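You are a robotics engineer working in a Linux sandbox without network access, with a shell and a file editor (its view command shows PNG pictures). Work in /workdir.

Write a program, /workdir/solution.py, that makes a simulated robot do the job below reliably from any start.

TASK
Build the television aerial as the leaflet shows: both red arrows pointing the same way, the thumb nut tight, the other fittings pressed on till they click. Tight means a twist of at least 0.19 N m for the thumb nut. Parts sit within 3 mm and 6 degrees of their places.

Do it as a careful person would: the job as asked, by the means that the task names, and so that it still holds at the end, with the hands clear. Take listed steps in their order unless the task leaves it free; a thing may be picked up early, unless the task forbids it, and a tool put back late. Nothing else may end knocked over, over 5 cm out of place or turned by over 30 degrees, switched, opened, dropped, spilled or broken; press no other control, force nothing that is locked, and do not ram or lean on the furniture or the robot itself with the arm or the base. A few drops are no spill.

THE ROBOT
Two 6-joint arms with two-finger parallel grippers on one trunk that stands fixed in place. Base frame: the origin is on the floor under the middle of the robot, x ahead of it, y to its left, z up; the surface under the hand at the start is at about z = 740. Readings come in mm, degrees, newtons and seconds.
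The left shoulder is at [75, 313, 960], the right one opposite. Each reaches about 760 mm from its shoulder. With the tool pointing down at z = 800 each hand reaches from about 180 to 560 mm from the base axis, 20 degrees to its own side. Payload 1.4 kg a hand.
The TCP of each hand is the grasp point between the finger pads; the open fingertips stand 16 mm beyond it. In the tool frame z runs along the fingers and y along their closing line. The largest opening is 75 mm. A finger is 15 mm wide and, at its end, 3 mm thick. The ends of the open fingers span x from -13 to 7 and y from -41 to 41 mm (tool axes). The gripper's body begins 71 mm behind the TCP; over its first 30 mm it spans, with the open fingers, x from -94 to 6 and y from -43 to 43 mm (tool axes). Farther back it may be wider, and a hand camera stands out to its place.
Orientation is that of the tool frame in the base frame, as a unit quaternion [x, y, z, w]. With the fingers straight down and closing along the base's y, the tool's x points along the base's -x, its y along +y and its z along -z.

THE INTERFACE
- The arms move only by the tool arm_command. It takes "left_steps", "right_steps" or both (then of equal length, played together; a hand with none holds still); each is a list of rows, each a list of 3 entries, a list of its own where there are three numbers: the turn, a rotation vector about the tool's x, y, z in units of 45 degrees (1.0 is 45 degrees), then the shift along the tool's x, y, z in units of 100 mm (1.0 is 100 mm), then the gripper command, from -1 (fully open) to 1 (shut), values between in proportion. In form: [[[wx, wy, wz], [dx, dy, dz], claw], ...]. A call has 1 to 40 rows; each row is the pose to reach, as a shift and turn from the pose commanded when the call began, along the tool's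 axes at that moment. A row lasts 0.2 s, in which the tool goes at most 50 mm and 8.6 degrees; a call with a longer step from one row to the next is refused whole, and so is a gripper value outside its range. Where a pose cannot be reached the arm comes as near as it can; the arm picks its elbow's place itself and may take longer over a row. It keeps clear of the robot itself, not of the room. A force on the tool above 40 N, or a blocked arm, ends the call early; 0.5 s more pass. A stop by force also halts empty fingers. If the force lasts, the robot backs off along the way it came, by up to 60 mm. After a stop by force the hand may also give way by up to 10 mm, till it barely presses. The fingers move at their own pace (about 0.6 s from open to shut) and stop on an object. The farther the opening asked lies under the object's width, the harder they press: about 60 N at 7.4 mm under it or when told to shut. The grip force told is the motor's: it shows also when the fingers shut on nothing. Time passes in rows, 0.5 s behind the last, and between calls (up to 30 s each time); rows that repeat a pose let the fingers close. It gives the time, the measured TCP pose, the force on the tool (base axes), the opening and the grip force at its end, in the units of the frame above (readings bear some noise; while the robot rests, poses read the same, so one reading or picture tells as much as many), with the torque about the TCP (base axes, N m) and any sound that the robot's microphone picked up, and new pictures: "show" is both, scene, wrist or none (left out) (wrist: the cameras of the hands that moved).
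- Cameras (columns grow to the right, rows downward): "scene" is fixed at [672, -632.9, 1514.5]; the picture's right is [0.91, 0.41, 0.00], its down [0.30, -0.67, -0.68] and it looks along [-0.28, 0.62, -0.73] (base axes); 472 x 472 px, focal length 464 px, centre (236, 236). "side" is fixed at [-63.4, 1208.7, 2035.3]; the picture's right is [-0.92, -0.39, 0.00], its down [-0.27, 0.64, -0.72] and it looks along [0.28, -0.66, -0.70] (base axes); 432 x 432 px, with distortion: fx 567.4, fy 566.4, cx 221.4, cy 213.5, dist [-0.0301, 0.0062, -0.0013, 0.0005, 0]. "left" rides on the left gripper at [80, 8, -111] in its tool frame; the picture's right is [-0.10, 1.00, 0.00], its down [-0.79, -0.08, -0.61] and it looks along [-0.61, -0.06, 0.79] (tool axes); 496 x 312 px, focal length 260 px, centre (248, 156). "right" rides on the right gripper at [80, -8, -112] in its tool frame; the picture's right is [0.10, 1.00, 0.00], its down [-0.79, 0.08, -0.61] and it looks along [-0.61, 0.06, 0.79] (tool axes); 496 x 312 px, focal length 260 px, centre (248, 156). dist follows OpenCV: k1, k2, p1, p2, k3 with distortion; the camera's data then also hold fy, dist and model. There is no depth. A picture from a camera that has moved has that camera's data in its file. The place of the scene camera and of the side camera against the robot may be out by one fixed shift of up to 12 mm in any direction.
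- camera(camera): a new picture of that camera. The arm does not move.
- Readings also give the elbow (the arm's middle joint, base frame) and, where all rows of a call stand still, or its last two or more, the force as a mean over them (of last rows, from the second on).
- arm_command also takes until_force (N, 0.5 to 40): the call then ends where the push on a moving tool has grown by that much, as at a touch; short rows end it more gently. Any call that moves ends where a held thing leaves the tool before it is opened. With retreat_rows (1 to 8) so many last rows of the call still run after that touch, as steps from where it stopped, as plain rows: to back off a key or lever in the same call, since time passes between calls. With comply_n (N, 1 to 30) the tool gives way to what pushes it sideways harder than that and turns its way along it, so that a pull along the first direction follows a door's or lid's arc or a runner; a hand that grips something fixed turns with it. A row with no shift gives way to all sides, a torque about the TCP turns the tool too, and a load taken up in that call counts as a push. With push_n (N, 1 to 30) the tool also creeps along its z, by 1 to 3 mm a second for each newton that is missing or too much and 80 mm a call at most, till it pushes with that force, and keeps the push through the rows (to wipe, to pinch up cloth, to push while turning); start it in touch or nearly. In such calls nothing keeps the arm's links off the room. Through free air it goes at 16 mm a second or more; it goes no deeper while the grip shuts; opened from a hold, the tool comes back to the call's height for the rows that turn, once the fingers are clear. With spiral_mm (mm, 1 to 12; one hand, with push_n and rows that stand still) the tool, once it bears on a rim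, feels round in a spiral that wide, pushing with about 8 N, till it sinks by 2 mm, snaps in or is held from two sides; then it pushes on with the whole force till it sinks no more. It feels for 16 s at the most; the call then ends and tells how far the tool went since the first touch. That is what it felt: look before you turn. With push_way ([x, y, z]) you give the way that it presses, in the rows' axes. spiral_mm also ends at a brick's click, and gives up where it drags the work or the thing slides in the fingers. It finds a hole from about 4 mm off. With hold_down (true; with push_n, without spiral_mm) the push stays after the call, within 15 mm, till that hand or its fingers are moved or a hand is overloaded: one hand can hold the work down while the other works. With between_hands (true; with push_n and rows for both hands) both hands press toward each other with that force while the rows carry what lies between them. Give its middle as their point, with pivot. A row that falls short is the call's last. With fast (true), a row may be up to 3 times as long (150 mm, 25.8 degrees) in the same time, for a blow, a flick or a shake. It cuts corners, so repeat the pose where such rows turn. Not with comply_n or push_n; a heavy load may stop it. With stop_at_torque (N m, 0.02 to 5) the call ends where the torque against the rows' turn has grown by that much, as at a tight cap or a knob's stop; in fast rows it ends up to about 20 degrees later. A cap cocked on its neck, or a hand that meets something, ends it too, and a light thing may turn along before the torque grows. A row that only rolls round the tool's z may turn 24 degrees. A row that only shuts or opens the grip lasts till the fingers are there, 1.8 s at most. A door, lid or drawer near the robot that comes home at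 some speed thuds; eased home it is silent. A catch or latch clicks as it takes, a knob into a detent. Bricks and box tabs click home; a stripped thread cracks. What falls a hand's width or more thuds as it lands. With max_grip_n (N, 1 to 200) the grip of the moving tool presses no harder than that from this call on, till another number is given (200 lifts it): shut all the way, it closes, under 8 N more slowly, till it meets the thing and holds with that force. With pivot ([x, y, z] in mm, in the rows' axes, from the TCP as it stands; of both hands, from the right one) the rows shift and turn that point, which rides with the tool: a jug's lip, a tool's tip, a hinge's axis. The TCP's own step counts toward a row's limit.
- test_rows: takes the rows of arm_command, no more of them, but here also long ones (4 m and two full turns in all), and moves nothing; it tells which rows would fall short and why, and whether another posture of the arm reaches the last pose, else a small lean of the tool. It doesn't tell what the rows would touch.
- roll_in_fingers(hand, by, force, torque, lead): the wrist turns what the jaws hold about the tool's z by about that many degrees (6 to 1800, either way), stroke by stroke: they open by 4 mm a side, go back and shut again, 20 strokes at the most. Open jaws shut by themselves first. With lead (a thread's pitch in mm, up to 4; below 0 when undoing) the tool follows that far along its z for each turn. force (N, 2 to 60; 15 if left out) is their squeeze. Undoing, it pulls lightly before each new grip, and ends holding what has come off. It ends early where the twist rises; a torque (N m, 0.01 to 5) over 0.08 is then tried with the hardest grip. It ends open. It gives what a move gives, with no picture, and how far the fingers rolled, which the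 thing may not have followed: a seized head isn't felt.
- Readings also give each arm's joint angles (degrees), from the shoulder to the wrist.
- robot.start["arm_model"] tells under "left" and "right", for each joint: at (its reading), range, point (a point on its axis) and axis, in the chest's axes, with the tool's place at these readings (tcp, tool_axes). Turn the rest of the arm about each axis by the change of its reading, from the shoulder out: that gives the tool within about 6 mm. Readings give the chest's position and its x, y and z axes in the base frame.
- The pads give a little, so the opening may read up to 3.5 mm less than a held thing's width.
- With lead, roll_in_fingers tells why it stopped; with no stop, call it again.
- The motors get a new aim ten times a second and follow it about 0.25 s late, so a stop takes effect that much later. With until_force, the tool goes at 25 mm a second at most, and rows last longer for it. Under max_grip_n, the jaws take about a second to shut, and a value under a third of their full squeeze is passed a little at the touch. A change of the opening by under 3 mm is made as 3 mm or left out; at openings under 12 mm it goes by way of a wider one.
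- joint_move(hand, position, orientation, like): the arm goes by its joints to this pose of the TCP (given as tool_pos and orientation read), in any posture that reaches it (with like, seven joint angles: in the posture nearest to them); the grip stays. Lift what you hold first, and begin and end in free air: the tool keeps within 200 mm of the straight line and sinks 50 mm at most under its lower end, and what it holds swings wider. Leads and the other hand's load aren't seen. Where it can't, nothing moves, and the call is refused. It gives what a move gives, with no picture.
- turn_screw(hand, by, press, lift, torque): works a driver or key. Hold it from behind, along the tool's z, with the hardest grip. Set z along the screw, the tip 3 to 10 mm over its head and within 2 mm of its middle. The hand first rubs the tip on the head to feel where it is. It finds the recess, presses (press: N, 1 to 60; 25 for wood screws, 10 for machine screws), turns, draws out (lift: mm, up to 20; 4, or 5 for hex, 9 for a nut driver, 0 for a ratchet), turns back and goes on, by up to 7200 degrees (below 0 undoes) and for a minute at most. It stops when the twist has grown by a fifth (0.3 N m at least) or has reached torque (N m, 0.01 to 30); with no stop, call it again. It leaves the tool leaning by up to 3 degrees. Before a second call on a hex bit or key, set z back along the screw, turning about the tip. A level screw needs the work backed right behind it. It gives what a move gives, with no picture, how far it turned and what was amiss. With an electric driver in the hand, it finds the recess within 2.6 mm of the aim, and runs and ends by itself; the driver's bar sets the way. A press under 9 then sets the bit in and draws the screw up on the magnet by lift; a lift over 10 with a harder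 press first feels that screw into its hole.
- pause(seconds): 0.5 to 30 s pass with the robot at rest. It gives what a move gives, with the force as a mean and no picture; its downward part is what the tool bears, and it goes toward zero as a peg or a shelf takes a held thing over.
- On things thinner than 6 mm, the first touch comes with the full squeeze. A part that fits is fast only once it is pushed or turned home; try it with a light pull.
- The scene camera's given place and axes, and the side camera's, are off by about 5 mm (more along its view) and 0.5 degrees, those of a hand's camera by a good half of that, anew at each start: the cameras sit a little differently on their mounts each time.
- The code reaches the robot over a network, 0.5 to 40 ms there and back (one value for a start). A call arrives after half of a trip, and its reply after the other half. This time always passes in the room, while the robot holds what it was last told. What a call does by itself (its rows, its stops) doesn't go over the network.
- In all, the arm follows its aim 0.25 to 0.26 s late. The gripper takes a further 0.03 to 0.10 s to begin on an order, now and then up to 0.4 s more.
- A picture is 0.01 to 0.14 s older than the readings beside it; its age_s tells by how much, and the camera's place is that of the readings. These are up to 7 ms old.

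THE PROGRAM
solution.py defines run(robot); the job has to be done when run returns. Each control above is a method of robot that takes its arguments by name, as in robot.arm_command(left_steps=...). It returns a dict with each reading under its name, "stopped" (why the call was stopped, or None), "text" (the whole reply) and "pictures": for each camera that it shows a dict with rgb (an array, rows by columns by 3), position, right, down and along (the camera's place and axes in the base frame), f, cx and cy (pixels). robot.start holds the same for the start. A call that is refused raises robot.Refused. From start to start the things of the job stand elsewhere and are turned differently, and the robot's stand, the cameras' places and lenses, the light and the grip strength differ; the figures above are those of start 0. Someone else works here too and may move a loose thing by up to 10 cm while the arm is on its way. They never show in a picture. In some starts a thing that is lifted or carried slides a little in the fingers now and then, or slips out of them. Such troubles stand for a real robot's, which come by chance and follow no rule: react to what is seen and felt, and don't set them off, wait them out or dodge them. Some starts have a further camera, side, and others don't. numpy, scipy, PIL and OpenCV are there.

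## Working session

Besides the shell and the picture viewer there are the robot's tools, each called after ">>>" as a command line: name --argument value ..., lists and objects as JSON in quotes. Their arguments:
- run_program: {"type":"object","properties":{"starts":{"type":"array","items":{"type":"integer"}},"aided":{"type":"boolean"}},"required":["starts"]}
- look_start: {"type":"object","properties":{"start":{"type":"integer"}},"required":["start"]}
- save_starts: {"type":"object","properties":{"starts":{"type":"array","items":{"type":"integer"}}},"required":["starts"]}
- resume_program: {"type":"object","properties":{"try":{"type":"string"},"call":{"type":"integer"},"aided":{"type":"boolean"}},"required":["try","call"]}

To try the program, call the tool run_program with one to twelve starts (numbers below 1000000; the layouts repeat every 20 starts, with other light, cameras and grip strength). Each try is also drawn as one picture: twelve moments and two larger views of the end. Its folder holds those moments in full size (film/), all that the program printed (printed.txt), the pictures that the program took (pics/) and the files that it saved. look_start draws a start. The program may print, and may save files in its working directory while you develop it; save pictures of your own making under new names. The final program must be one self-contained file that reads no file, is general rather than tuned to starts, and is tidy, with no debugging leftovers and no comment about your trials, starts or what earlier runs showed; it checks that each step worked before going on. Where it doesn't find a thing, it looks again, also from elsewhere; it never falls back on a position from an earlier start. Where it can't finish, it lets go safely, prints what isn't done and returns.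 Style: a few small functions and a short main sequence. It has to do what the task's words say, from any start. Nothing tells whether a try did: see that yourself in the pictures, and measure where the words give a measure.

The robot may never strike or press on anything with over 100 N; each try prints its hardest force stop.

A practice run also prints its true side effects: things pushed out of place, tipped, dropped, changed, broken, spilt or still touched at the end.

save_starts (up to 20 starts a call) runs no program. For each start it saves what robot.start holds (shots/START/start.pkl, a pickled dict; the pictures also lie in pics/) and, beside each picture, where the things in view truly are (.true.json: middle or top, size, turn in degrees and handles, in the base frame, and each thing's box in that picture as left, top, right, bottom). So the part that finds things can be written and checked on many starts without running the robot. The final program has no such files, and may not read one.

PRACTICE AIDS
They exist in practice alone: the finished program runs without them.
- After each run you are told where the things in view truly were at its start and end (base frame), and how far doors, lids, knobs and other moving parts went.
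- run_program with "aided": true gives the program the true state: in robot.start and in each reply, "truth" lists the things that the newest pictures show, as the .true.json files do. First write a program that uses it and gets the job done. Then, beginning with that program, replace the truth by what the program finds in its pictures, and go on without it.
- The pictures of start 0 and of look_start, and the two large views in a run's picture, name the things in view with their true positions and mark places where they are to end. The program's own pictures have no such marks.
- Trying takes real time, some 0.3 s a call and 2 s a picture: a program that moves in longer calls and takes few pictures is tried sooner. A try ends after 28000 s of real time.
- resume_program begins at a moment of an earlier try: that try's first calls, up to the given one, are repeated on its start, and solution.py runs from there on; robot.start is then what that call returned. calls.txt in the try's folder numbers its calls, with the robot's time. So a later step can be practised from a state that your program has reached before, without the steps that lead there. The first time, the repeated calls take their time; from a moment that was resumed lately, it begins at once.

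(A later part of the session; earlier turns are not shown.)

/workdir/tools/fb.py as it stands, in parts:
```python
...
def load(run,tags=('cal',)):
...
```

```bash
mkdir -p /workdir/src; cd /workdir/src
cat > 10_geometry.py <<'E'
"""Builds the set-top aerial with two arms, guided by the cameras on the hands.

Lengths are in mm, angles in degrees, poses are 4 x 4 matrices in the base frame.
"""
import itertools

import cv2
import numpy as np

TABLE = 740.0
BOARD = 748.0
X, Y, Z = np.eye(3)


class Trouble(Exception):
    """A step could not be done."""


# ---------------------------------------------------------------- poses

def frame(R=np.eye(3), p=(0, 0, 0)):
    M = np.eye(4)
    M[:3, :3], M[:3, 3] = R, p
    return M


def shift(*p):
    return frame(p=np.ravel(p))


def turn(axis, degrees=1.0):
    return frame(cv2.Rodrigues(np.radians(degrees) * np.asarray(axis, float))[0])


def inv(M):
    return frame(M[:3, :3].T, -M[:3, :3].T @ M[:3, 3])


def apply(M, points):
    return np.asarray(points, float) @ M[:3, :3].T + M[:3, 3]


def norm(v):
    return np.sqrt((np.asarray(v) ** 2).sum(-1))


def unit(v):
    return v / (norm(v)[..., None] + 1e-12)


def step(v):
    """The pose made of a shift and a rotation vector in radians."""
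    return frame(cv2.Rodrigues(v[3:])[0], v[:3])


def gap(A, B):
    """The step that leads from pose A to pose B, in the axes of A."""
    D = inv(A) @ B
    return np.concatenate([D[:3, 3], cv2.Rodrigues(D[:3, :3])[0][:, 0]])


def apart(A, B):
    """Distance and angle between two poses."""
    g = gap(A, B)
    return norm(g[:3]), np.degrees(norm(g[3:]))


def between(A, B, t):
    return A @ step(gap(A, B) * t)


def adjoint(M):
    """Carries a small step from the frame M into the frame that M is given in."""
    A = np.zeros((6, 6))
    A[:3, :3] = A[3:, 3:] = M[:3, :3]
    A[:3, 3:] = np.cross(M[:3, 3], M[:3, :3].T).T
    return A


def spread(*sigmas, about=np.eye(4)):
    """Covariance of a pose from six deviations, taken in the frame `about`."""
    A = adjoint(about) * np.concatenate([sigmas[:3], np.radians(sigmas[3:])])
    return A @ A.T


def yaw_of(M):
    return np.degrees(np.arctan2(M[1, 0], M[0, 0]))


def aligning(a, b):
    """The least turn that takes direction a to direction b."""
    axis = np.cross(a, b)
    return turn(unit(axis), np.degrees(np.arctan2(norm(axis), np.dot(a, b))))


def pointing(p, yaw=0, pitch=0, lean=0):
    """A tool at p with its fingers down, then pitched forward and leant sideways."""
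    return shift(p) @ turn(Z, yaw) @ turn(Y, 180 - pitch) @ turn(X, lean)


# ---------------------------------------------------------------- arm model

SIDE = {'left': 1, 'right': -1}
LOW = np.array([-148, -88, 14, -88, -88, -118.])
HIGH = np.array([148, 118, 175, 88, 88, 118.])
JOINT_AXES = (2, 1, 1, 1, 0, 2)
LINKS = ((20, 0, 0), (0, 0, 264), (-60, 0, 245), (0, 0, 74), (0, 0, 0))
TCP = shift(44, 0, 166.6)


def shoulder(hand):
    return np.array([60, 300 * SIDE[hand], 960.])


def chain(hand, q):
    """The frames of the six joints, and the tool's."""
    M, frames = np.eye(4), []
    for link, axis, angle in zip((shoulder(hand),) + LINKS, JOINT_AXES, np.radians(q)):
        A, i, j = shift(link), (axis + 1) % 3, (axis + 2) % 3
        A[i, i] = A[j, j] = np.cos(angle)
        A[j, i], A[i, j] = np.sin(angle), -np.sin(angle)
        M = M @ A
        frames.append(M)
    return frames + [M @ TCP]


def forward(hand, q):
    return chain(hand, q)[-1]


def inverse(hand, G):
    """Joint angles for one tool pose or a stack of them; out of reach the elbow is straight."""
    R = G[..., :3, :3]
    W = G[..., :3, 3] - R @ TCP[:3, 3] - shoulder(hand)
    azimuth = np.arctan2(W[..., 1], W[..., 0])
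    c, s = np.cos(azimuth)[..., None], np.sin(azimuth)[..., None]
    out, side = c * R[..., 0, :] + s * R[..., 1, :], c * R[..., 1, :] - s * R[..., 0, :]
    pitch = np.arctan2(out[..., 2], R[..., 2, 2]) % (2 * np.pi)
    a = norm(W[..., :2]) - 20 - 74 * np.sin(pitch)
    b = W[..., 2] - 74 * np.cos(pitch)
    fore = np.hypot(60, 245)
    bend = np.arccos(np.clip((a * a + b * b - 264 ** 2 - fore ** 2) / (2 * 264 * fore), -1, 1))
    upper = np.arctan2(a, b) - np.arctan2(fore * np.sin(bend), 264 + fore * np.cos(bend))
    elbow = bend + np.arctan2(60, 245)
    return np.degrees(np.stack([azimuth, upper, elbow, pitch - upper - elbow,
                                -np.arcsin(np.clip(side[..., 2], -1, 1)),
                                np.arctan2(side[..., 0], side[..., 1])], -1))


def leeway(q):
    """Degrees left before a joint's limit; a nearly straight elbow counts as one."""
    return np.minimum(q - LOW - [0, 0, 12, 0, 0, 0], HIGH - q).min(-1)
E
cat > 20_shapes.py <<'E'


# ---------------------------------------------------------------- shapes

def rect(a, b, z, x=0, y=0, r=0):
    """The corners of a level rectangle, rounded by r."""
    arc = np.linspace(0, 1, 9 if r > 8 else 4 if r else 1)
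    return np.array([[x + i * (a / 2 - r) + r * np.cos(t), y + j * (b / 2 - r) + r * np.sin(t), z]
                     for k, (i, j) in enumerate(((1, 1), (-1, 1), (-1, -1), (1, -1)))
                     for t in (k + arc) * np.pi / 2])


def ring(d, z, x=0, y=0):
    t = np.linspace(0, 2 * np.pi, 32 if d > 12 else 16, endpoint=False)
    return np.c_[x + d / 2 * np.cos(t), y + d / 2 * np.sin(t), z + 0 * t]


def cuboid(low, high):
    (x, y, _), (a, b, _) = np.add(low, high) / 2, np.subtract(high, low)
    return np.r_[rect(a, b, low[2], x, y), rect(a, b, high[2], x, y)]


class Shape:
    """Convex solids, with the edges that a camera can see of them and a box round each."""

    def __init__(self):
        self.solids, self.boxes, self.edges = [], np.zeros((0, 8, 3)), np.zeros((0, 13))

    def loft(self, *rings, skip=(), see=True):
        V = np.array(rings, float)
        W, middle = np.roll(V, -1, 1), V.mean((0, 1))
        N = unit(np.cross(W[1:] - V[:-1], V[1:] - W[:-1]))
        N *= np.sign(((V[1:] + W[:-1] - 2 * middle) * N).sum(-1))[..., None]
        caps = []
        for R in (V[0], V[-1]):
            n = unit(np.cross(R - R.mean(0), np.roll(R, -1, 0) - R.mean(0)).sum(0))
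            caps.append(n * np.sign(n @ (R[0] - middle)))
        faces = np.r_[N.reshape(-1, 3), caps]
        self.solids.append(np.c_[faces, -(V.reshape(-1, 3) @ faces.T).max(0)])
        self.boxes = np.r_[self.boxes, [cuboid(V.min((0, 1)), V.max((0, 1)))]]
        if see:
            bands = np.concatenate([[0 * N[0] + caps[0]], N, [0 * N[0] + caps[1]]])
            for k in sorted(set(range(len(V))) - set(skip)):
                self.add(V[k], W[k], bands[k], bands[k + 1])
            for k in range(len(N)):
                self.add(V[k], V[k + 1], N[k], np.roll(N[k], 1, 0))
        return self

    def add(self, a, b, n1, n2, sharp=False):
        self.edges = np.r_[self.edges, np.c_[a, b, n1, n2, ((n1 * n2).sum(1) < .8) | sharp]]

    def mark(self, outline, normal=Z):
        """An outline that is printed on a face, or a hole in it."""
        R = np.array(outline, float)
        self.add(R, np.roll(R, -1, 0), 0 * R + normal, 0 * R + normal, True)
        return self

    def box(self, a, b, z0, z1, x=0, y=0, r=0, **options):
        return self.loft(rect(a, b, z0, x, y, r), rect(a, b, z1, x, y, r), **options)

    def disc(self, d, z0, z1, x=0, y=0, **options):
        return self.loft(ring(d, z0, x, y), ring(d, z1, x, y), **options)

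    def bar(self, d, a, b, **options):
        R = apply(aligning(Z, unit(np.subtract(b, a))), ring(d, 0))
        return self.loft(R + a, R + b, **options)


def finger_rings(width):
    for s in (1, -1):
        yield [np.array([[6.8, s * (width / 2 + inner), z], [6.8, s * (width / 2 + outer), z],
                         [far, s * (width / 2 + outer), z], [far, s * (width / 2 + inner), z]])
               for far, inner, outer, z in ((-4.7, -.2, 2.6, 15.8), (-28.4, .8, 7.2, -10.3),
                                            (-57.9, 2.9, 20.95, -43.25), (-94, 3, 26, -58))]


def hand_shape(width):
    """What a hand's camera sees of its own gripper."""
    S = Shape().box(110, max(2 * width + 52, 100) if width < 25 else width + 52, -110, -59, x=-46, see=False)
    for R in finger_rings(width):
        S.loft(*R[:2], skip=(1,)).loft(*R[1:3], skip=(0, 1)).loft(*R[2:], see=False)
    return S


def hand_bodies(width):
    """Fingers, palm, motor, camera stalk and camera, each by its eight corners in the tool frame."""
    half = max(46, width / 2 + 27)
    return np.array([np.r_[a, b] for R in finger_rings(width) for a, b in zip(R, R[1:])] + [
        cuboid((-95, -half, -92), (9, half, -57)), cuboid((-95, -30, -200), (-14, 30, -92)),
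        cuboid((-14, -12, -134), (80, 12, -122)), cuboid((70, -22, -143), (108, 22, -101))])


WRIST = cuboid((-100, -32, -30), (32, 32, 104))
FOREARM = cuboid((-92, -35, 0), (-28, 35, 270))
FAR = 40.0


def as_boxes(bodies):
    """Middles, axes and half sizes of cuboids given by their corners."""
    spans = (bodies[:, [0, 0, 4]] - bodies[:, [1, 3, 0]]) / 2
    return bodies.mean(1), unit(spans).transpose(0, 2, 1), norm(spans)


def separation(bodies, boxes):
    """The least gap between eight-cornered bodies and boxes, up to FAR; negative if they overlap."""
    middle, axes, half = boxes
    V = (bodies[:, None] - middle[:, None]) @ axes
    rough = np.maximum(V.min(2) - half, -half - V.max(2)).max(-1)
    i, j = np.nonzero(rough < FAR)
    if not len(i):
        return FAR
    V = V[i, j]
    E = V[:, [1, 3, 4, 5, 6, 7]] - V[:, [0, 0, 0, 1, 2, 3]]
    A = np.concatenate([np.cross(E[:, [0, 0, 1, 0, 1]], E[:, [1, 2, 3, 4, 5]]),
                        np.cross(E[:, :, None], np.eye(3)).reshape(-1, 18, 3)], 1)
    size = norm(A)
    D, extent = A @ V.transpose(0, 2, 1), (np.abs(A) * half[j, None]).sum(-1)
    fine = np.where(size > 1e-3, (np.maximum(D.min(2), -D.max(2)) - extent) / (size + 1e-9), -1e3)
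    return min(FAR, np.maximum(rough[i, j], fine.max(1)).min())
E
cd /workdir; P=runs/005_start4/pics; python - <<'E'
import cv2,numpy as np
P='/workdir/runs/005_start4/pics/'
import glob
def c(f,x,y,w=100,h=90,s=4):
    im=cv2.imread(P+f)[::-1,::-1]; im=cv2.copyMakeBorder(im,60,60,60,60,0)[y+60-h//2:y+60+h//2,x+60-w//2:x+60+w//2]
    return (255*(cv2.resize(im,None,fx=s,fy=s,interpolation=cv2.INTER_CUBIC)/255.)**(1/1.7)).astype(np.uint8)
ims=[c('046_right.png',258,262),c('054_right.png',155,228),c('054_right.png',250,240),c('061_right.png',252,255),c('065_right.png',245,245),c('069_right.png',235,258),c('072_right.png',245,262),c('069_right.png',370,255),c('034_left.png',55,215),c('030_left.png',240,245),c('030_left.png',220,170),c('069_right.png',95,160)]
cv2.imwrite('v/a.png',np.vstack([np.hstack(ims[i:i+4]) for i in (0,4,8)]))
E
```

```text
(no output)
```

View /workdir/v/a.png

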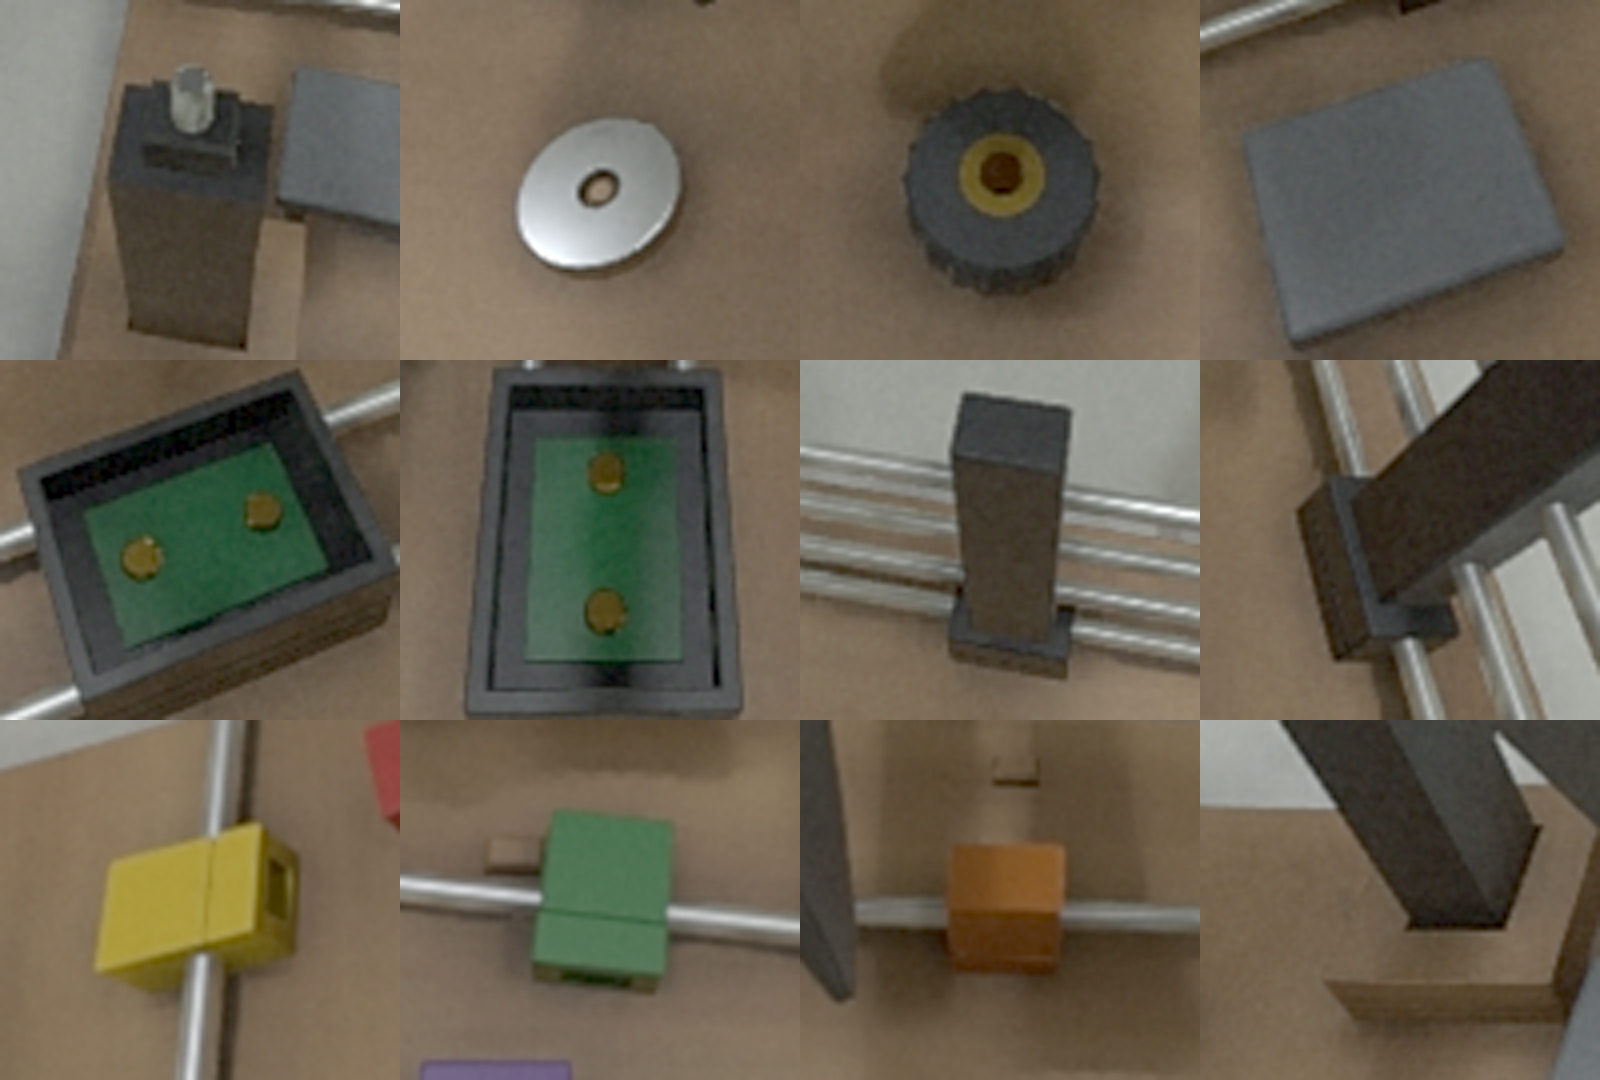

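```bash
cd /workdir/src
cat > 30_parts.py <<'E'


# ---------------------------------------------------------------- the kit

STUDS = dict(reflector=-175, dipole=-125, red=-80, orange=-45, yellow=45, green=80, blue=115, purple=150, white=185)
ROD_LENGTHS = dict(red=171, orange=161, yellow=151, green=141, blue=131, purple=121, white=111)


def foot_shape():
    top = 29.5
    S = Shape().box(200, 120.6, 10.4, top, r=30.4).box(202.5, 121.2, 0, 10.4, r=29.5).mark(rect(25.3, 16.25, top))
    half = [[31.5, 9.4, top], [61.5, 9.4, top], [61.5, 23.9, top]]
    S.mark(half + [[86.5, 0, top]] + [[x, -y, z] for x, y, z in half[::-1]])
    return S.loft(ring(5.5, top, -62, -15), ring(5.5, 39.2, -62, -15), ring(3.9, 40.2, -62, -15))


def boom_shape():
    S = Shape().box(390, 22, 0, 12, x=5, r=3.5).mark(rect(14.2, 10.5, 12))
    S.mark([[18.7, 6.7, 12], [33.9, 0, 12], [18.7, -6.7, 12]])
    for x in STUDS.values():
        S.loft(rect(5.75, 9.8, 12, x), rect(5.75, 9.8, 17.4, x), rect(4.2, 8.2, 18.4, x))
    return S


def mast_shape():
    return Shape().box(25, 16, 0, 105).box(13.5, 10, 105, 114).disc(6, 114, 134)


def rod_shape(length):
    return Shape().box(14, 20, 0, 24).bar(5, (0, -length / 2, 13), (0, length / 2, 13))


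def dipole_shape():
    return Shape().box(36, 48, 0, 24).box(26, 221, 8, 14, see=False)


def reflector_shape():
    return Shape().box(14, 20, 0, 9).box(10, 14, 9, 98).box(5, 214, 12, 90, see=False)


def lid_shape():
    return Shape().box(36, 48, 7, 13)


def washer_shape():
    return Shape().disc(25, 0, 5)


def nut_shape():
    return Shape().disc(27, 0, 14)


def knob_shape():
    return Shape().disc(23, 0, 16)


class Part:
    """A thing of the kit. Its pose is in the tool frame while an arm holds it, else in the base frame."""

    def __init__(self, name, shape):
        self.name, self.shape = name, shape
        self.pose = self.holder = self.state = None


def make_kit():
    parts = [Part('foot', foot_shape()), Part('boom', boom_shape()), Part('mast', mast_shape()),
             Part('dipole', dipole_shape()), Part('reflector', reflector_shape()), Part('lid', lid_shape()),
             Part('washer', washer_shape()), Part('nut', nut_shape()), Part('knob', knob_shape())]
    parts += [Part(colour, rod_shape(length)) for colour, length in ROD_LENGTHS.items()]
    return {part.name: part for part in parts}
E
cat > 40_view.py <<'E'


# ---------------------------------------------------------------- pictures

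def hidden(solids, eye, points, grow):
    """Which points lie behind one of the solids, each grown by a margin."""
    out = np.zeros(len(points), bool)
    for S in solids:
        a, b = S[:, :3] @ eye + S[:, 3] - grow, points @ S[:, :3].T + S[:, 3] - grow
        k = np.flatnonzero(~((a > 0) & (b > 0)).any(1))
        if len(k):
            t = a / (a - b[k] + 1e-12)
            out[k] |= np.where(a > 0, t, 0).max(1) < np.where(b[k] > 0, t, 1).min(1)
    return out


def contrast(change):
    """The strength of a change of colour; hue counts for more than brightness."""
    grey = change.mean(-1)
    return np.sqrt(grey ** 2 + 2 * ((change - grey[..., None]) ** 2).mean(-1))


class View:
    """One picture of a hand's camera. Poses named C are given in the camera's frame."""

    def __init__(self, picture):
        self.rgb = picture['rgb']
        self.image = cv2.GaussianBlur(self.rgb.astype('f4'), (0, 0), .6)
        self.f, self.centre = picture['f'], np.array([picture['cx'], picture['cy']]) - .5
        self.size = np.array(self.rgb.shape[1::-1])
        self.screens, self.slope_maps = [], None

    def pixels(self, Q):
        return self.centre + self.f * Q[..., :2] / np.maximum(Q[..., 2:], 1)

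    def rays(self, uv):
        return np.concatenate([(uv - self.centre) / self.f, np.ones_like(uv[..., :1])], -1)

    def colours(self, uv):
        return cv2.remap(self.image, uv.astype('f4'), None, cv2.INTER_LINEAR, borderMode=cv2.BORDER_REPLICATE)

    def in_sight(self, shape, C, points):
        Q = apply(C, points)
        uv = self.pixels(Q)
        ok = (Q[:, 2] > 20) & (uv > 3).all(1) & (uv < self.size - 4).all(1)
        ok[ok] = ~hidden(shape.solids, inv(C)[:3, 3], points[ok], -.15)
        for other, back, grow in self.screens:
            if other is not shape and ok.any():
                ok[ok] = ~hidden(other.solids, back[:3, 3], apply(back, Q[ok]), grow)
        return ok

    def outline(self, shape, C, pitch=3.0):
        """Points along the visible edges of a shape, and the edges' normals in the picture."""
        E = shape.edges
        sight = inv(C)[:3, 3] - (E[:, :3] + E[:, 3:6]) / 2
        f1, f2 = (unit(sight) * E[:, 6:9]).sum(1), (unit(sight) * E[:, 9:12]).sum(1)
        k = np.flatnonzero(np.where(E[:, 12] > 0, np.maximum(f1, f2) > .03, (f1 > 0) != (f2 > 0)))
        length = norm(E[k, 3:6] - E[k, :3]) * self.f / np.maximum(norm(sight[k]), 100)
        ends = np.cumsum(length)
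        at = np.arange(pitch / 2, ends[-1] if len(k) else 0, pitch)
        j = np.searchsorted(ends, at)
        rim = np.minimum(1.2 / length[j], .5)
        t, along = np.clip(1 - (ends[j] - at) / length[j], rim, 1 - rim), E[k[j], 3:6] - E[k[j], :3]
        points = E[k[j], :3] + t[:, None] * along
        Q = apply(C, points)
        tangent = self.pixels(Q + unit(along) @ C[:3, :3].T) - self.pixels(Q)
        ok = norm(tangent) * Q[:, 2] / self.f > .25
        ok[ok] = self.in_sight(shape, C, points[ok])
        self.sampled = k[j][ok], t[ok]
        return points[ok], unit(tangent[ok])[:, ::-1] * [1, -1]

    def edges(self, uv, normals, span):
        """Offsets and weights of the edges in the picture along each normal."""
        o, tangents = np.arange(-span - 1, span + 1.01, .5), normals[:, ::-1] * [1, -1]
        line = sum(self.colours(uv[:, None] + normals[:, None] * o[:, None] + k * tangents[:, None])
                   for k in (-1.2, 0, 1.2)) / 3
        G = contrast(line[:, 2:] - line[:, :-2]) / (1.2 + line[:, 1:-1].mean(-1) / 80)
        a, b, c = G[:, :-2], G[:, 1:-1], G[:, 2:]
        offsets = o[2:-2] + .25 * np.clip((a - c) / np.minimum(a - 2 * b + c, -1e-6), -1, 1)
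        weights = b ** 3 / (b ** 3 + 1.6 ** 3) * (.6 + .4 * b / (b.max(1, keepdims=True) + 1e-6))
        return offsets, weights * ((b > a) & (b >= c))

    def jacobian(self, C, points, normals):
        Q = apply(C, points)
        g = np.c_[normals, -(normals * Q[:, :2]).sum(1) / Q[:, 2]] * self.f / Q[:, 2:] @ C[:3, :3]
        return np.c_[g, np.cross(points, g)]

    def fit(self, shape, C0, prior, spans=(6, 3, 2), start=None):
        """Draws a shape onto the picture's edges. Gives its pose, the information gained,
        the share of its outline that lies on an edge, and the number of points used."""
        C = C0 if start is None else start
        for span in spans:
            points, normals = self.outline(shape, C)
            if len(points) < 8:
                return C0, np.zeros((6, 6)), 0, len(points)
            uv = self.pixels(apply(C, points))
            offsets, weights = self.edges(uv, normals, span + 1)
            for sigma in span * np.array([.5, .35, .25, .25]):
                d = offsets - ((self.pixels(apply(C, points)) - uv) * normals).sum(1)[:, None]
                w = weights * np.exp(-.5 * (d / sigma) ** 2)
                J = self.jacobian(C, points, normals)
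                share = 1 / (w.sum(1) + .15) / (2 * sigma ** 2)
                H = J.T @ (J * (share * w.sum(1))[:, None])
                C = C @ step(np.linalg.solve(H + prior, J.T @ (share * (w * d).sum(1)) - prior @ gap(C0, C)))
        return C, H, (weights * np.exp(-.5 * (d / .7) ** 2)).max(1).mean(), len(points)

    def slopes(self):
        """For twelve directions, how clearly an edge runs across that direction at each pixel."""
        if self.slope_maps is None:
            gx, gy = (cv2.Sobel(self.image, cv2.CV_32F, *d) / 4 / (1.2 + self.image.mean(-1, keepdims=True) / 80)
                      for d in ((1, 0), (0, 1)))
            size = np.hypot(contrast(gx), contrast(gy)) + .1
            maps = (contrast(gx * np.float32(np.cos(a)) + gy * np.float32(np.sin(a))) for a in np.arange(12) * np.pi / 12)
            self.slope_maps = np.array([np.pad(cv2.GaussianBlur(G ** 2 / (G ** 2 + 9) * (G / size) ** 6, (0, 0), 1.2),
                                               60, constant_values=.1) for G in maps])
        return self.slope_maps

    def slide(self, shape, C, radius):
        """Slides a shape's outline over the picture by up to `radius` pixels; gives the best score and pose."""
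        points, normals = self.outline(shape, C, 4.0)
        if len(points) < 8:
            return 0, C
        uv, radius, maps = self.pixels(apply(C, points)), int(min(radius, 59)), self.slopes()
        ways = np.rint(np.arctan2(normals[:, 1], normals[:, 0]) / np.pi * 12).astype(int) % 12
        score = sum(maps[k, v - radius:v + radius + 1, u - radius:u + radius + 1]
                    for k, (u, v) in zip(ways, np.rint(uv).astype(int) + 60)) / len(points)
        best = np.array(np.unravel_index(score.argmax(), score.shape))[::-1] - radius
        return score.max(), aligning(self.rays(uv.mean(0)), self.rays(uv.mean(0) + best)) @ C
E
cat > 50_arm.py <<'E'


# ---------------------------------------------------------------- arms

FRICTION = np.array([.1, .2, .18, .12, .15, .15])


def nominal_mount(hand):
    s = SIDE[hand]
    along = unit(np.array([-.6084, -.0599 * s, .7914]))
    right = unit(np.cross([-.7875, -.0775 * s, -.6113], along))
    return frame(np.c_[right, np.cross(along, right), along], (80.2, 7.9 * s, -111.5))


class Arm:
    """One arm. Its true joint angles are the read ones plus a fixed offset and some play."""

    def __init__(self, robot, hand, state):
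        self.robot, self.hand, self.state = robot, hand, state
        self.offset, self.play, self.mount = np.zeros(6), np.zeros(6), nominal_mount(hand)
        self.lag, self.way, self.travel = np.zeros(6), np.zeros(6), 0.0
        self.read, self.load, self.claw = None, None, -1.0
        self.take(robot.start)
        self.rebase()

    def take(self, reply):
        x = np.array(reply[self.hand + '_orientation'], float)
        pose = shift(reply[self.hand + '_tool_pos']) @ turn(unit(x[:3]), 2 * np.degrees(np.arctan2(norm(x[:3]), x[3])))
        q = inverse(self.hand, pose)
        if self.read is not None:
            self.travel += np.abs(q - self.read).max()
        self.read, self.reply, self.width = q, reply, reply[self.hand + '_width']
        self.force = np.array(reply[self.hand + '_ft_force'])
        return reply

    def rebase(self):
        """Takes the command to lie where the arm rests, after a call that chose its own end."""
        self.lag = np.zeros(6)
        self.command = forward(self.hand, self.read + FRICTION * self.way)

    @property
    def q(self):
        return self.read + self.offset + self.play

    @property
    def tool(self):
        return forward(self.hand, self.q)

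    def rows(self, targets):
        """Rows of arm_command through true joint angles, allowing for the joints' friction."""
        rows, last, base = [], self.q, self.command
        for q in targets:
            self.way, last = np.where(np.abs(q - last) > .04, np.sign(q - last), self.way), q
            self.command = forward(self.hand, q - self.offset - self.play + self.lag + FRICTION * self.way)
            g = gap(base, self.command)
            rows.append([(np.degrees(g[3:]) / 45).tolist(), (g[:3] / 100).tolist(), self.claw])
        return rows

    def call(self, rows, show=None, **options):
        if show:
            options['show'] = 'wrist'
        return self.take(self.robot.arm_command(**{self.hand + '_steps': rows}, **options))

    def stay(self, rows=1, **options):
        return self.call([[[0, 0, 0], [0, 0, 0], self.claw]] * rows, **options)

    def follow(self, targets, free=True, **options):
        """Runs through joint angles, one set a row. Only in free air is the arm's lag measured anew."""
        for k in range(0, len(targets), 40):
            reply = self.call(self.rows(targets[k:k + 40]), **(options if k + 40 >= len(targets) else {}))
            if reply['stopped']:
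                self.rebase()
                return False
        if free:
            self.lag = inverse(self.hand, self.command) - self.read - FRICTION * self.way
        return True

    def line(self, goal, pace=12.0, hold=0, **options):
        """Moves the tool straight to a pose, by at most `pace` mm a row."""
        start = self.tool
        distance, angle = apart(start, goal)
        n = int(max(distance / pace, angle / min(6, pace / 2))) + 1
        poses = np.array([between(start, goal, min(1, (k + 1) / n)) for k in range(n + hold)])
        return self.follow(inverse(self.hand, poses), **options)

    def settle(self, goal, tolerance=.35, tries=5):
        """Corrects the tool's pose in small steps till the readings agree with it."""
        for _ in range(tries):
            distance, angle = apart(self.tool, goal)
            if distance < tolerance and angle < 1.5 * tolerance:
                break
            self.line(goal, hold=1)

    def sweep(self, path, **options):
        """Moves through postures by the joints, easing into each."""
        targets = []
        for a, b in zip(path, path[1:]):
            stations = [forward(self.hand, q) for q in np.linspace(a, b, 7)]
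            distance, angle = np.max([apart(A, B) for A, B in zip(stations, stations[1:])], 0) * 6
            n = int(max(distance / 36, angle / 7)) + 1
            targets += [a + (b - a) * t for t in np.r_[np.arange(1, n) / n, 1 - .35 / n, 1]]
        return self.follow(targets + targets[-1:], **options)

    def open(self, width, **options):
        self.claw = float(np.clip(1 - width / 37.5, -1, 1))
        return self.stay(**options)
E
cat > 60_world.py <<'E'


# ---------------------------------------------------------------- where things are

PLAY = .16
BEAM = Shape().box(400, 880, 770, 856, x=-40, see=False)
BENCH = Shape().box(1000, 2400, TABLE - 50, TABLE, x=600, see=False)


class World:
    """A Kalman filter over the arms' joint errors, the cameras' mounts and the poses of the parts."""

    def __init__(self, robot):
        self.robot, self.parts = robot, make_kit()
        self.arms = [Arm(robot, hand, 18 * k) for k, hand in enumerate(SIDE)]
        for k, part in enumerate(self.parts.values()):
            part.state = 36 + 6 * k
        self.P = np.zeros((36 + 6 * len(self.parts),) * 2)
        for arm in self.arms:
            self.reset(arm.state, np.diag([2., 1, 1, 2, 2, 3.5]) ** 2)
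            self.reset(arm.state + 6, np.eye(6) * PLAY ** 2)
            self.reset(arm.state + 12, spread(3, 3, 3, .3, .3, .3))

    def reset(self, k, covariance):
        self.P[k:k + 6] = self.P[:, k:k + 6] = 0
        self.P[k:k + 6, k:k + 6] = covariance

    def loosen(self, part, covariance):
        self.P[part.state:part.state + 6, part.state:part.state + 6] += covariance

    def put(self, part, pose, covariance, holder=None):
        part.pose, part.holder = pose, holder
        self.reset(part.state, covariance)

    def known(self):
        return [part for part in self.parts.values() if part.pose is not None]

    def where(self, part):
        return part.holder.tool @ part.pose if part.holder else part.pose

    def sensitivity(self, pose, viewer, part=None):
        """How a pose, as the viewer's camera sees it, changes with the state."""
        J, back = np.zeros((6, len(self.P))), inv(pose)
        for arm, sign in ((viewer, -1), (part and part.holder, 1)):
            if arm:
                columns = [adjoint(back @ F)[:, 3 + a] for F, a in zip(chain(arm.hand, arm.q), JOINT_AXES)]
                J[:, arm.state:arm.state + 12] += sign * np.radians(np.transpose(columns * 2))
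        J[:, viewer.state + 12:viewer.state + 18] = -adjoint(back @ viewer.tool @ viewer.mount)
        if part:
            J[:, part.state:part.state + 6] = np.eye(6)
        return J

    def correct(self, J, H, g):
        """Takes in a measurement given by its information H and its pull g."""
        K = self.P @ J.T @ np.linalg.inv(np.eye(len(H)) + H @ J @ self.P @ J.T)
        self.P -= K @ H @ J @ self.P
        self.P = (self.P + self.P.T) / 2
        d = K @ g
        for arm in self.arms:
            offset, play, mount = d[arm.state:arm.state + 18].reshape(3, 6)
            arm.offset, arm.play, arm.mount = arm.offset + offset, arm.play + play, arm.mount @ step(mount)
        for part in self.known():
            part.pose = part.pose @ step(d[part.state:part.state + 6])

    def age(self, arm):
        """An arm's play changes as it travels."""
        keep, k = np.exp(-arm.travel / 40), slice(arm.state + 6, arm.state + 12)
        arm.play, arm.travel = arm.play * keep, 0.0
        self.P[k] *= keep
        self.P[:, k] *= keep
        self.P[k, k] += np.eye(6) * PLAY ** 2 * (1 - keep ** 2)

    def obstacles(self, arm, without=()):
        bodies = [BENCH.boxes, BEAM.boxes] + [self.bodies(other, other.q) for other in self.arms if other is not arm]
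        bodies += [apply(part.pose, part.shape.boxes) for part in self.known() if not part.holder and part not in without]
        return as_boxes(np.concatenate([B if len(B) != 0 else B for B in bodies]))

    def bodies(self, arm, q, hand=None):
        frames = chain(arm.hand, q)
        hand = self.hand(arm) if hand is None else hand
        return np.r_[apply(frames[6], hand), [apply(frames[3], WRIST), apply(frames[2], FOREARM)]]

    def hand(self, arm):
        held = [apply(arm.load.pose, arm.load.shape.boxes)] if arm.load else []
        return np.concatenate([hand_bodies(arm.width)] + held)
E
cd /workdir; python - <<'E'
import glob
exec(''.join(open(f).read() for f in sorted(glob.glob('src/[1-6]*.py'))))
import time
q=np.array([-30,20,90,50,10,40.]); G=forward('left',q); print(inverse('left',G))
for name,f in dict(fk=lambda:forward('left',q),ik=lambda:inverse('left',G),hb=lambda:hand_bodies(30),gap=lambda:gap(G,G),turn=lambda:turn(Z,30)).items():
    t=time.time(); [f() for _ in range(300)]; print(name,(time.time()-t)/300*1e6)
K=make_kit(); B=as_boxes(np.concatenate([p.shape.boxes for p in K.values()])); Hh=apply(pointing([0,0,150]),hand_bodies(30))
t=time.time(); [separation(Hh,B) for _ in range(100)]; print(separation(Hh,B),(time.time()-t)*1e4)
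print(pointing([0,0,0],30,20).round(3))
E
```

```text
[-30.  20.  90.  50.  10.  40.]
fk 86.34169896443684
ik 61.828295389811196
hb 464.56416447957355
gap 40.86573918660482
turn 18.362998962402344
11.799999999995066 636.7206573486328
[[-0.814 -0.5    0.296  0.   ]
 [-0.47   0.866  0.171  0.   ]
 [-0.342  0.    -0.94   0.   ]
 [ 0.     0.     0.     1.   ]]
```

```bash
cd /workdir/src
python - <<'E'
s=open('60_world.py').read()
s=s.replace("np.concatenate([B if len(B) != 0 else B for B in bodies])","np.concatenate(bodies)")
s=s.replace("""        bodies = [BENCH.boxes, BEAM.boxes] + [self.bodies(other, other.q) for other in self.arms if other is not arm]
""","""        bodies = [BENCH.boxes, BEAM.boxes]
        for other in self.arms:
            if other is not arm:
                hand = np.array([cuboid(B.min(0), B.max(0)) for B in self.hand(other)])
                bodies.append(self.bodies(other, other.q, hand))
""")
s+='''
    # ------------------------------------------------------------ seeing

    def picture(self, arm):
        pictures = arm.reply.pop('pictures', None) or {}
        if arm.hand not in pictures:
            pictures = self.robot.camera(camera=arm.hand)['pictures']
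        view = View(pictures[arm.hand])
        view.arm, view.hand = arm, hand_shape(arm.width)
        for each in self.arms:
            self.age(each)
        return self.refresh(view)

    def refresh(self, view):
        """Works out anew where the camera is and what stands in its way."""
        arm = view.arm
        view.camera = arm.tool @ arm.mount
        view.screens = [(view.hand, arm.mount, 1.2), (BEAM, view.camera, 4)]
        view.screens += [(part.shape, inv(self.where(part)) @ view.camera, .5) for part in self.known()]
        return view

    def measure(self, view, shape, C0, J, slack=1.0):
        """Fits a shape that is expected at C0. Gives the fit's quality, its size and its correction."""
        S = J @ self.P @ J.T * slack ** 2 + spread(.15, .15, .15, .1, .1, .1)
        points, normals = view.outline(shape, C0)
        if len(points) < 15:
            return 0, 0, None
        G = view.jacobian(C0, points, normals)
        doubt, start = np.sqrt(((G @ S) * G).sum(1).mean()), C0
        if doubt > 2:
            axis, rolls = unit(apply(C0, points).mean(0)), np.arange(-8, 9, 2) if doubt > 6 else [0]
            start = max((view.slide(shape, turn(axis, roll) @ C0, 3 * doubt) for roll in rolls), key=lambda s: s[0])[1]
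        prior = np.linalg.inv(S * 2)
        C, H, quality, n = view.fit(shape, C0, prior, (7, 4, 3, 2) if doubt > 2 else (4, 2.5, 2), start)
        floor = np.linalg.inv(np.eye(6) + H @ (spread(.15, .15, .15, .1, .1, .1) + spread(0, 0, .3, 0, 0, 0, about=inv(frame(C[:3, :3])))))
        view.fitted = C
        return quality, n, (J, floor @ H, floor @ (H + prior) @ gap(C0, C))

    def track(self, view, part, least=.5, slack=1.0):
        """Corrects the state by what a picture shows of a part; None if too little of it is in view."""
        pose = self.where(part)
        quality, n, correction = self.measure(view, part.shape, inv(view.camera) @ pose,
                                              self.sensitivity(pose, view.arm, part), slack)
        if n < 15:
            return None
        if quality > least:
            self.correct(*correction)
            self.refresh(view)
        return quality

    def find_mount(self, view):
        """The fingers in the picture tell how the camera sits on the hand."""
        arm, J = view.arm, np.zeros((6, len(self.P)))
        J[:, arm.state + 12:arm.state + 18] = -adjoint(arm.mount)
        prior = np.linalg.inv(J @ self.P @ J.T * 2 + spread(.2, .2, .2, .1, .1, .1))
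        screens, view.screens = view.screens, []
        C, H, quality, n = view.fit(view.hand, inv(arm.mount), prior, (12, 8, 5, 3, 2))
        if quality > .4:
            floor = np.linalg.inv(np.eye(6) + H @ spread(.3, .3, .3, .15, .15, .15))
            self.correct(J, floor @ H, floor @ (H + prior) @ gap(inv(arm.mount), C))
        self.refresh(view)
        return quality
'''
open('60_world.py','w').write(s)
E
cat > 70_moves.py <<'E'


# ---------------------------------------------------------------- getting about

def lifted(hand, q, z):
    """A posture with the tool raised to a height, and drawn in as far as that needs."""
    G = forward(hand, q)
    G[2, 3] = max(G[2, 3], z)
    inward = unit((shoulder(hand) - G[:3, 3]) * [1, 1, 0])
    Q = inverse(hand, np.array([shift(inward * d) @ G for d in range(0, 200, 10)]))
    return np.clip(Q[np.argmax(Q[:, 2] > 30)], LOW + 2, HIGH - 2)


def rest(hand):
    return inverse(hand, pointing((270, 420 * SIDE[hand], 1000), 25 * SIDE[hand], 10))


def route(world, arm, goal):
    """Postures that lead to the goal posture with room to spare."""
    boxes, hand, start = world.obstacles(arm), world.hand(arm), arm.q
    ends = [separation(world.bodies(arm, q, hand), boxes) for q in (start, goal)]

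    def margin(path, enough):
        steps = [np.linspace(a, b, int(norm((b - a) * [8, 8, 6, 4, 3, 3]) / 14) + 2)[1:] for a, b in zip(path, path[1:])]
        postures, worst = np.concatenate(steps), FAR
        for k in np.random.default_rng(0).permutation(len(postures)):
            need = min(24, ends[0] - 1 + 1.5 * k, ends[1] - 1 + 1.5 * (len(postures) - 1 - k))
            room = separation(world.bodies(arm, postures[k], hand), boxes)
            worst = min(worst, room - need, 100 * (room - min(*ends, 6) + 1.5))
            if worst < enough:
                break
        return worst

    heights = [forward(arm.hand, q)[2, 3] for q in (start, goal)]
    paths = [[start, goal]]
    for z in sorted([min(heights) + 30, *(max(heights) + np.array([0, 35, 70, 110, 160, 220]))]):
        up, down = lifted(arm.hand, start, z), lifted(arm.hand, goal, z)
        paths += [[start, up, goal], [start, down, goal], [start, up, down, goal]]
    paths += [[start, path[1], rest(arm.hand), path[2], goal] for path in paths[3::3]]
    best, chosen = -25, None
    for path in paths:
        value = margin(path, best)
        if value > best:
            best, chosen = value, path
        if best >= 0:
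            break
    if chosen is None:
        raise Trouble('no free way for the %s arm' % arm.hand)
    return [q for k, q in enumerate(chosen) if k == 0 or np.abs(q - chosen[k - 1]).max() > .3 or k == len(chosen) - 1]


def travel(world, arm, goal, **options):
    """Takes an arm through free air to a posture or a tool pose."""
    q = inverse(arm.hand, goal) if goal.ndim == 2 else goal
    if not arm.sweep(route(world, arm, q), **options):
        raise Trouble('the %s arm was stopped on its way' % arm.hand)


def effort(arm, Q):
    return norm((Q - arm.q) * [1, 1, .7, .5, .5, .4])


def viewpoint(world, arm, point, distance, unlike=(), room=18):
    """A posture whose camera has a clear view of a point, from another direction than those given."""
    sight = unit(np.array([-.33, 0, .94]))
    poses = np.array([pointing((0, 0, 0), yaw, pitch) for yaw in range(-180, 180, 15) for pitch in (-20, -5, 10, 25, 40)])
    spans = np.repeat([1, 1.2, 1.5, 2], len(poses))
    poses = np.tile(poses, (4, 1, 1))
    ways = poses[:, :3, :3] @ sight
    poses[:, :3, 3] = point - ways * distance * spans[:, None] - poses[:, :3, :3] @ arm.mount[:3, 3]
    Q = inverse(arm.hand, poses)
    cost = effort(arm, Q) + 200 * spans + 40 * np.abs(ways[:, 2] + .88)
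    for other in unlike:
        cost += 200 * np.exp(-(norm(ways - other) / .45) ** 2)
    boxes, hand = world.obstacles(arm), world.hand(arm)
    tall = [(BEAM, np.eye(4))] + [(p.shape, inv(p.pose)) for p in world.known()
                                  if not p.holder and norm(p.pose[:2, 3] - point[:2]) > 20]
    for k in np.argsort(cost):
        eye = apply(poses[k], arm.mount[:3, 3])
        if leeway(Q[k]) > 3 and separation(world.bodies(arm, Q[k], hand), boxes) > room and not any(
                hidden(S.solids, apply(M, eye), apply(M, [point - 30 * ways[k]]), 10)[0] for S, M in tall):
            return Q[k], ways[k]
    return None, None


def look_at(world, arm, point, distance=170, unlike=None, room=18):
    """Takes a picture of a point; its direction is added to the list `unlike`."""
    q, way = viewpoint(world, arm, np.asarray(point, float), distance, unlike or (), room)
    if q is None:
        return None
    travel(world, arm, q, show=True)
    if unlike is not None:
        unlike.append(way)
    return world.picture(arm)
E
mkdir -p ../exp; cat > ../exp/common.py <<'E'

import pickle
NAMES={'aerial foot':'foot','aerial boom':'boom','aerial mast':'mast','dipole lid':'lid','gain knob':'knob','loop dipole':'dipole','reflector grid':'reflector','thick washer':'washer','thumb nut':'nut'}
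def truths(reply):
    out={}
    for t in reply.get('truth') or []:
        n=NAMES.get(t['name'])
        if 'rod' in t['name']: n={v:k for k,v in ROD_LENGTHS.items()}[int(round(t['size'][1]))]
        if n: out[n]=t
    return out
def truth_pose(n,t):
    M=shift(*t['centre'][:2],t['foot_top_z'][0])@turn(Z,t['yaw'])
    if n=='boom': M=M@shift(-5,0,0)
    return M
LOG=[]
def keep(view,tag,**k):
    a=view.arm
    LOG.append(dict(rgb=view.rgb,f=view.f,cx=view.centre[0]+.5,cy=view.centre[1]+.5,hand=a.hand,read=a.read.copy(),q=a.q.copy(),mount=a.mount.copy(),camera=view.camera.copy(),width=a.width,tag=tag,truth=truths(a.reply),t=a.reply['t'],**k))
def dump(): pickle.dump(LOG,open('log.pkl','wb'))
np.set_printoptions(precision=2,suppress=True,linewidth=170)
def aided_start(robot,views=6):
    w=World(robot); th=truths(robot.start)
    for a in w.arms:
        v=w.picture(a); print('mount',w.find_mount(v))
    for n,t in th.items(): w.put(w.parts[n],truth_pose(n,t),spread(.4,.4,.2,.05,.05,.4))
    foot=w.parts['foot']
    for a in w.arms:
        travel(w,a,rest(a.hand))
    for a in w.arms:
        dirs=[]
        for k in range(views):
            v=look_at(w,a,foot.pose[:3,3]+[0,0,30],260 if k<2 else 200,dirs,room=35 if k<2 else 20)
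            if k<3: w.find_mount(v)
            q=w.track(v,foot); keep(v,'foot',quality=q)
        print(a.hand,q,a.offset,np.sqrt(np.diag(w.P))[a.state:a.state+6])
        travel(w,a,rest(a.hand))
    return w,th
E
cat > ../exp/data.py <<'E'
def run(robot):
    try:
        w,th=aided_start(robot)
        L,R=w.arms
        for a,names in ((L,['boom','yellow','red','green','white','blue']),(R,['mast','washer','nut','knob','lid','dipole','reflector'])):
            for n in names:
                if n not in th: continue
                p=w.parts[n]; c=np.array(th[n]['centre'],float)
                pts=[apply(p.pose,[x,0,12]) for x in (-150,-80,0,80,150)] if n=='boom' else [c+[0,0,50],c-[0,0,30]] if n=='mast' else [c]
                for pt in pts:
                    dirs=[]
                    for k in range(1 if n=='boom' else 2 if a is L else 3 if n=='mast' else 4):
                        v=look_at(w,a,pt,165,dirs)
                        if v: keep(v,n)
            v=look_at(w,a,w.parts['foot'].pose[:3,3]+[0,0,30],200); w.track(v,w.parts['foot']); keep(v,'foot')
            s=SIDE[a.hand]; y=th['red' if a is L else 'dipole']['centre'][1] if ('red' if a is L else 'dipole') in th else 330*s
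            for x,pitch in ((280,-15),(330,0),(420,10)):
                travel(w,a,pointing((x,y,980),0,pitch),show=True); keep(w.picture(a),'survey')
            G=pointing((350,300*s,930),0,10); travel(w,a,G); a.settle(G); e=[]
            for d in ((1,0,0),(1,0,0),(-1,0,0),(-1,0,0),(0,1,0),(0,-1,0),(0,0,-1),(0,0,-10),(0,0,-10),(.5,.5,0),(0,0,-5),(0,0,20),(0,0,-20)):
                G=shift(d)@G; a.line(G,hold=1); e.append(a.tool[:3,3]-G[:3,3])
            print(np.array(e).T)
            travel(w,a,rest(a.hand))
    finally: dump()
E
cat > ../mk <<'E'
#!/bin/bash
# mk [exp]: builds solution.py
cd /workdir
if [ -n "$1" ]; then cat src/[1-8]*.py exp/common.py exp/$1.py > solution.py; else cat src/*.py > solution.py; fi
python -c "import ast;ast.parse(open('solution.py').read())"
E
chmod +x ../mk; ../mk data; python - <<'E'
import pickle; d=pickle.load(open('/workdir/shots/3/start.pkl','rb')); print(d.keys())
E
```

```text
dict_keys(['stopped', 'text', 't', 'left_tool_pos', 'left_orientation', 'left_ft_force', 'left_torque', 'left_width', 'left_gripper_force', 'left_joint angles', 'left_elbow', 'right_tool_pos', 'right_orientation', 'right_ft_force', 'right_torque', 'right_width', 'right_gripper_force', 'right_joint angles', 'right_elbow', 'chest position', 'chest axes', 'pictures', 'arm_model'])
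```

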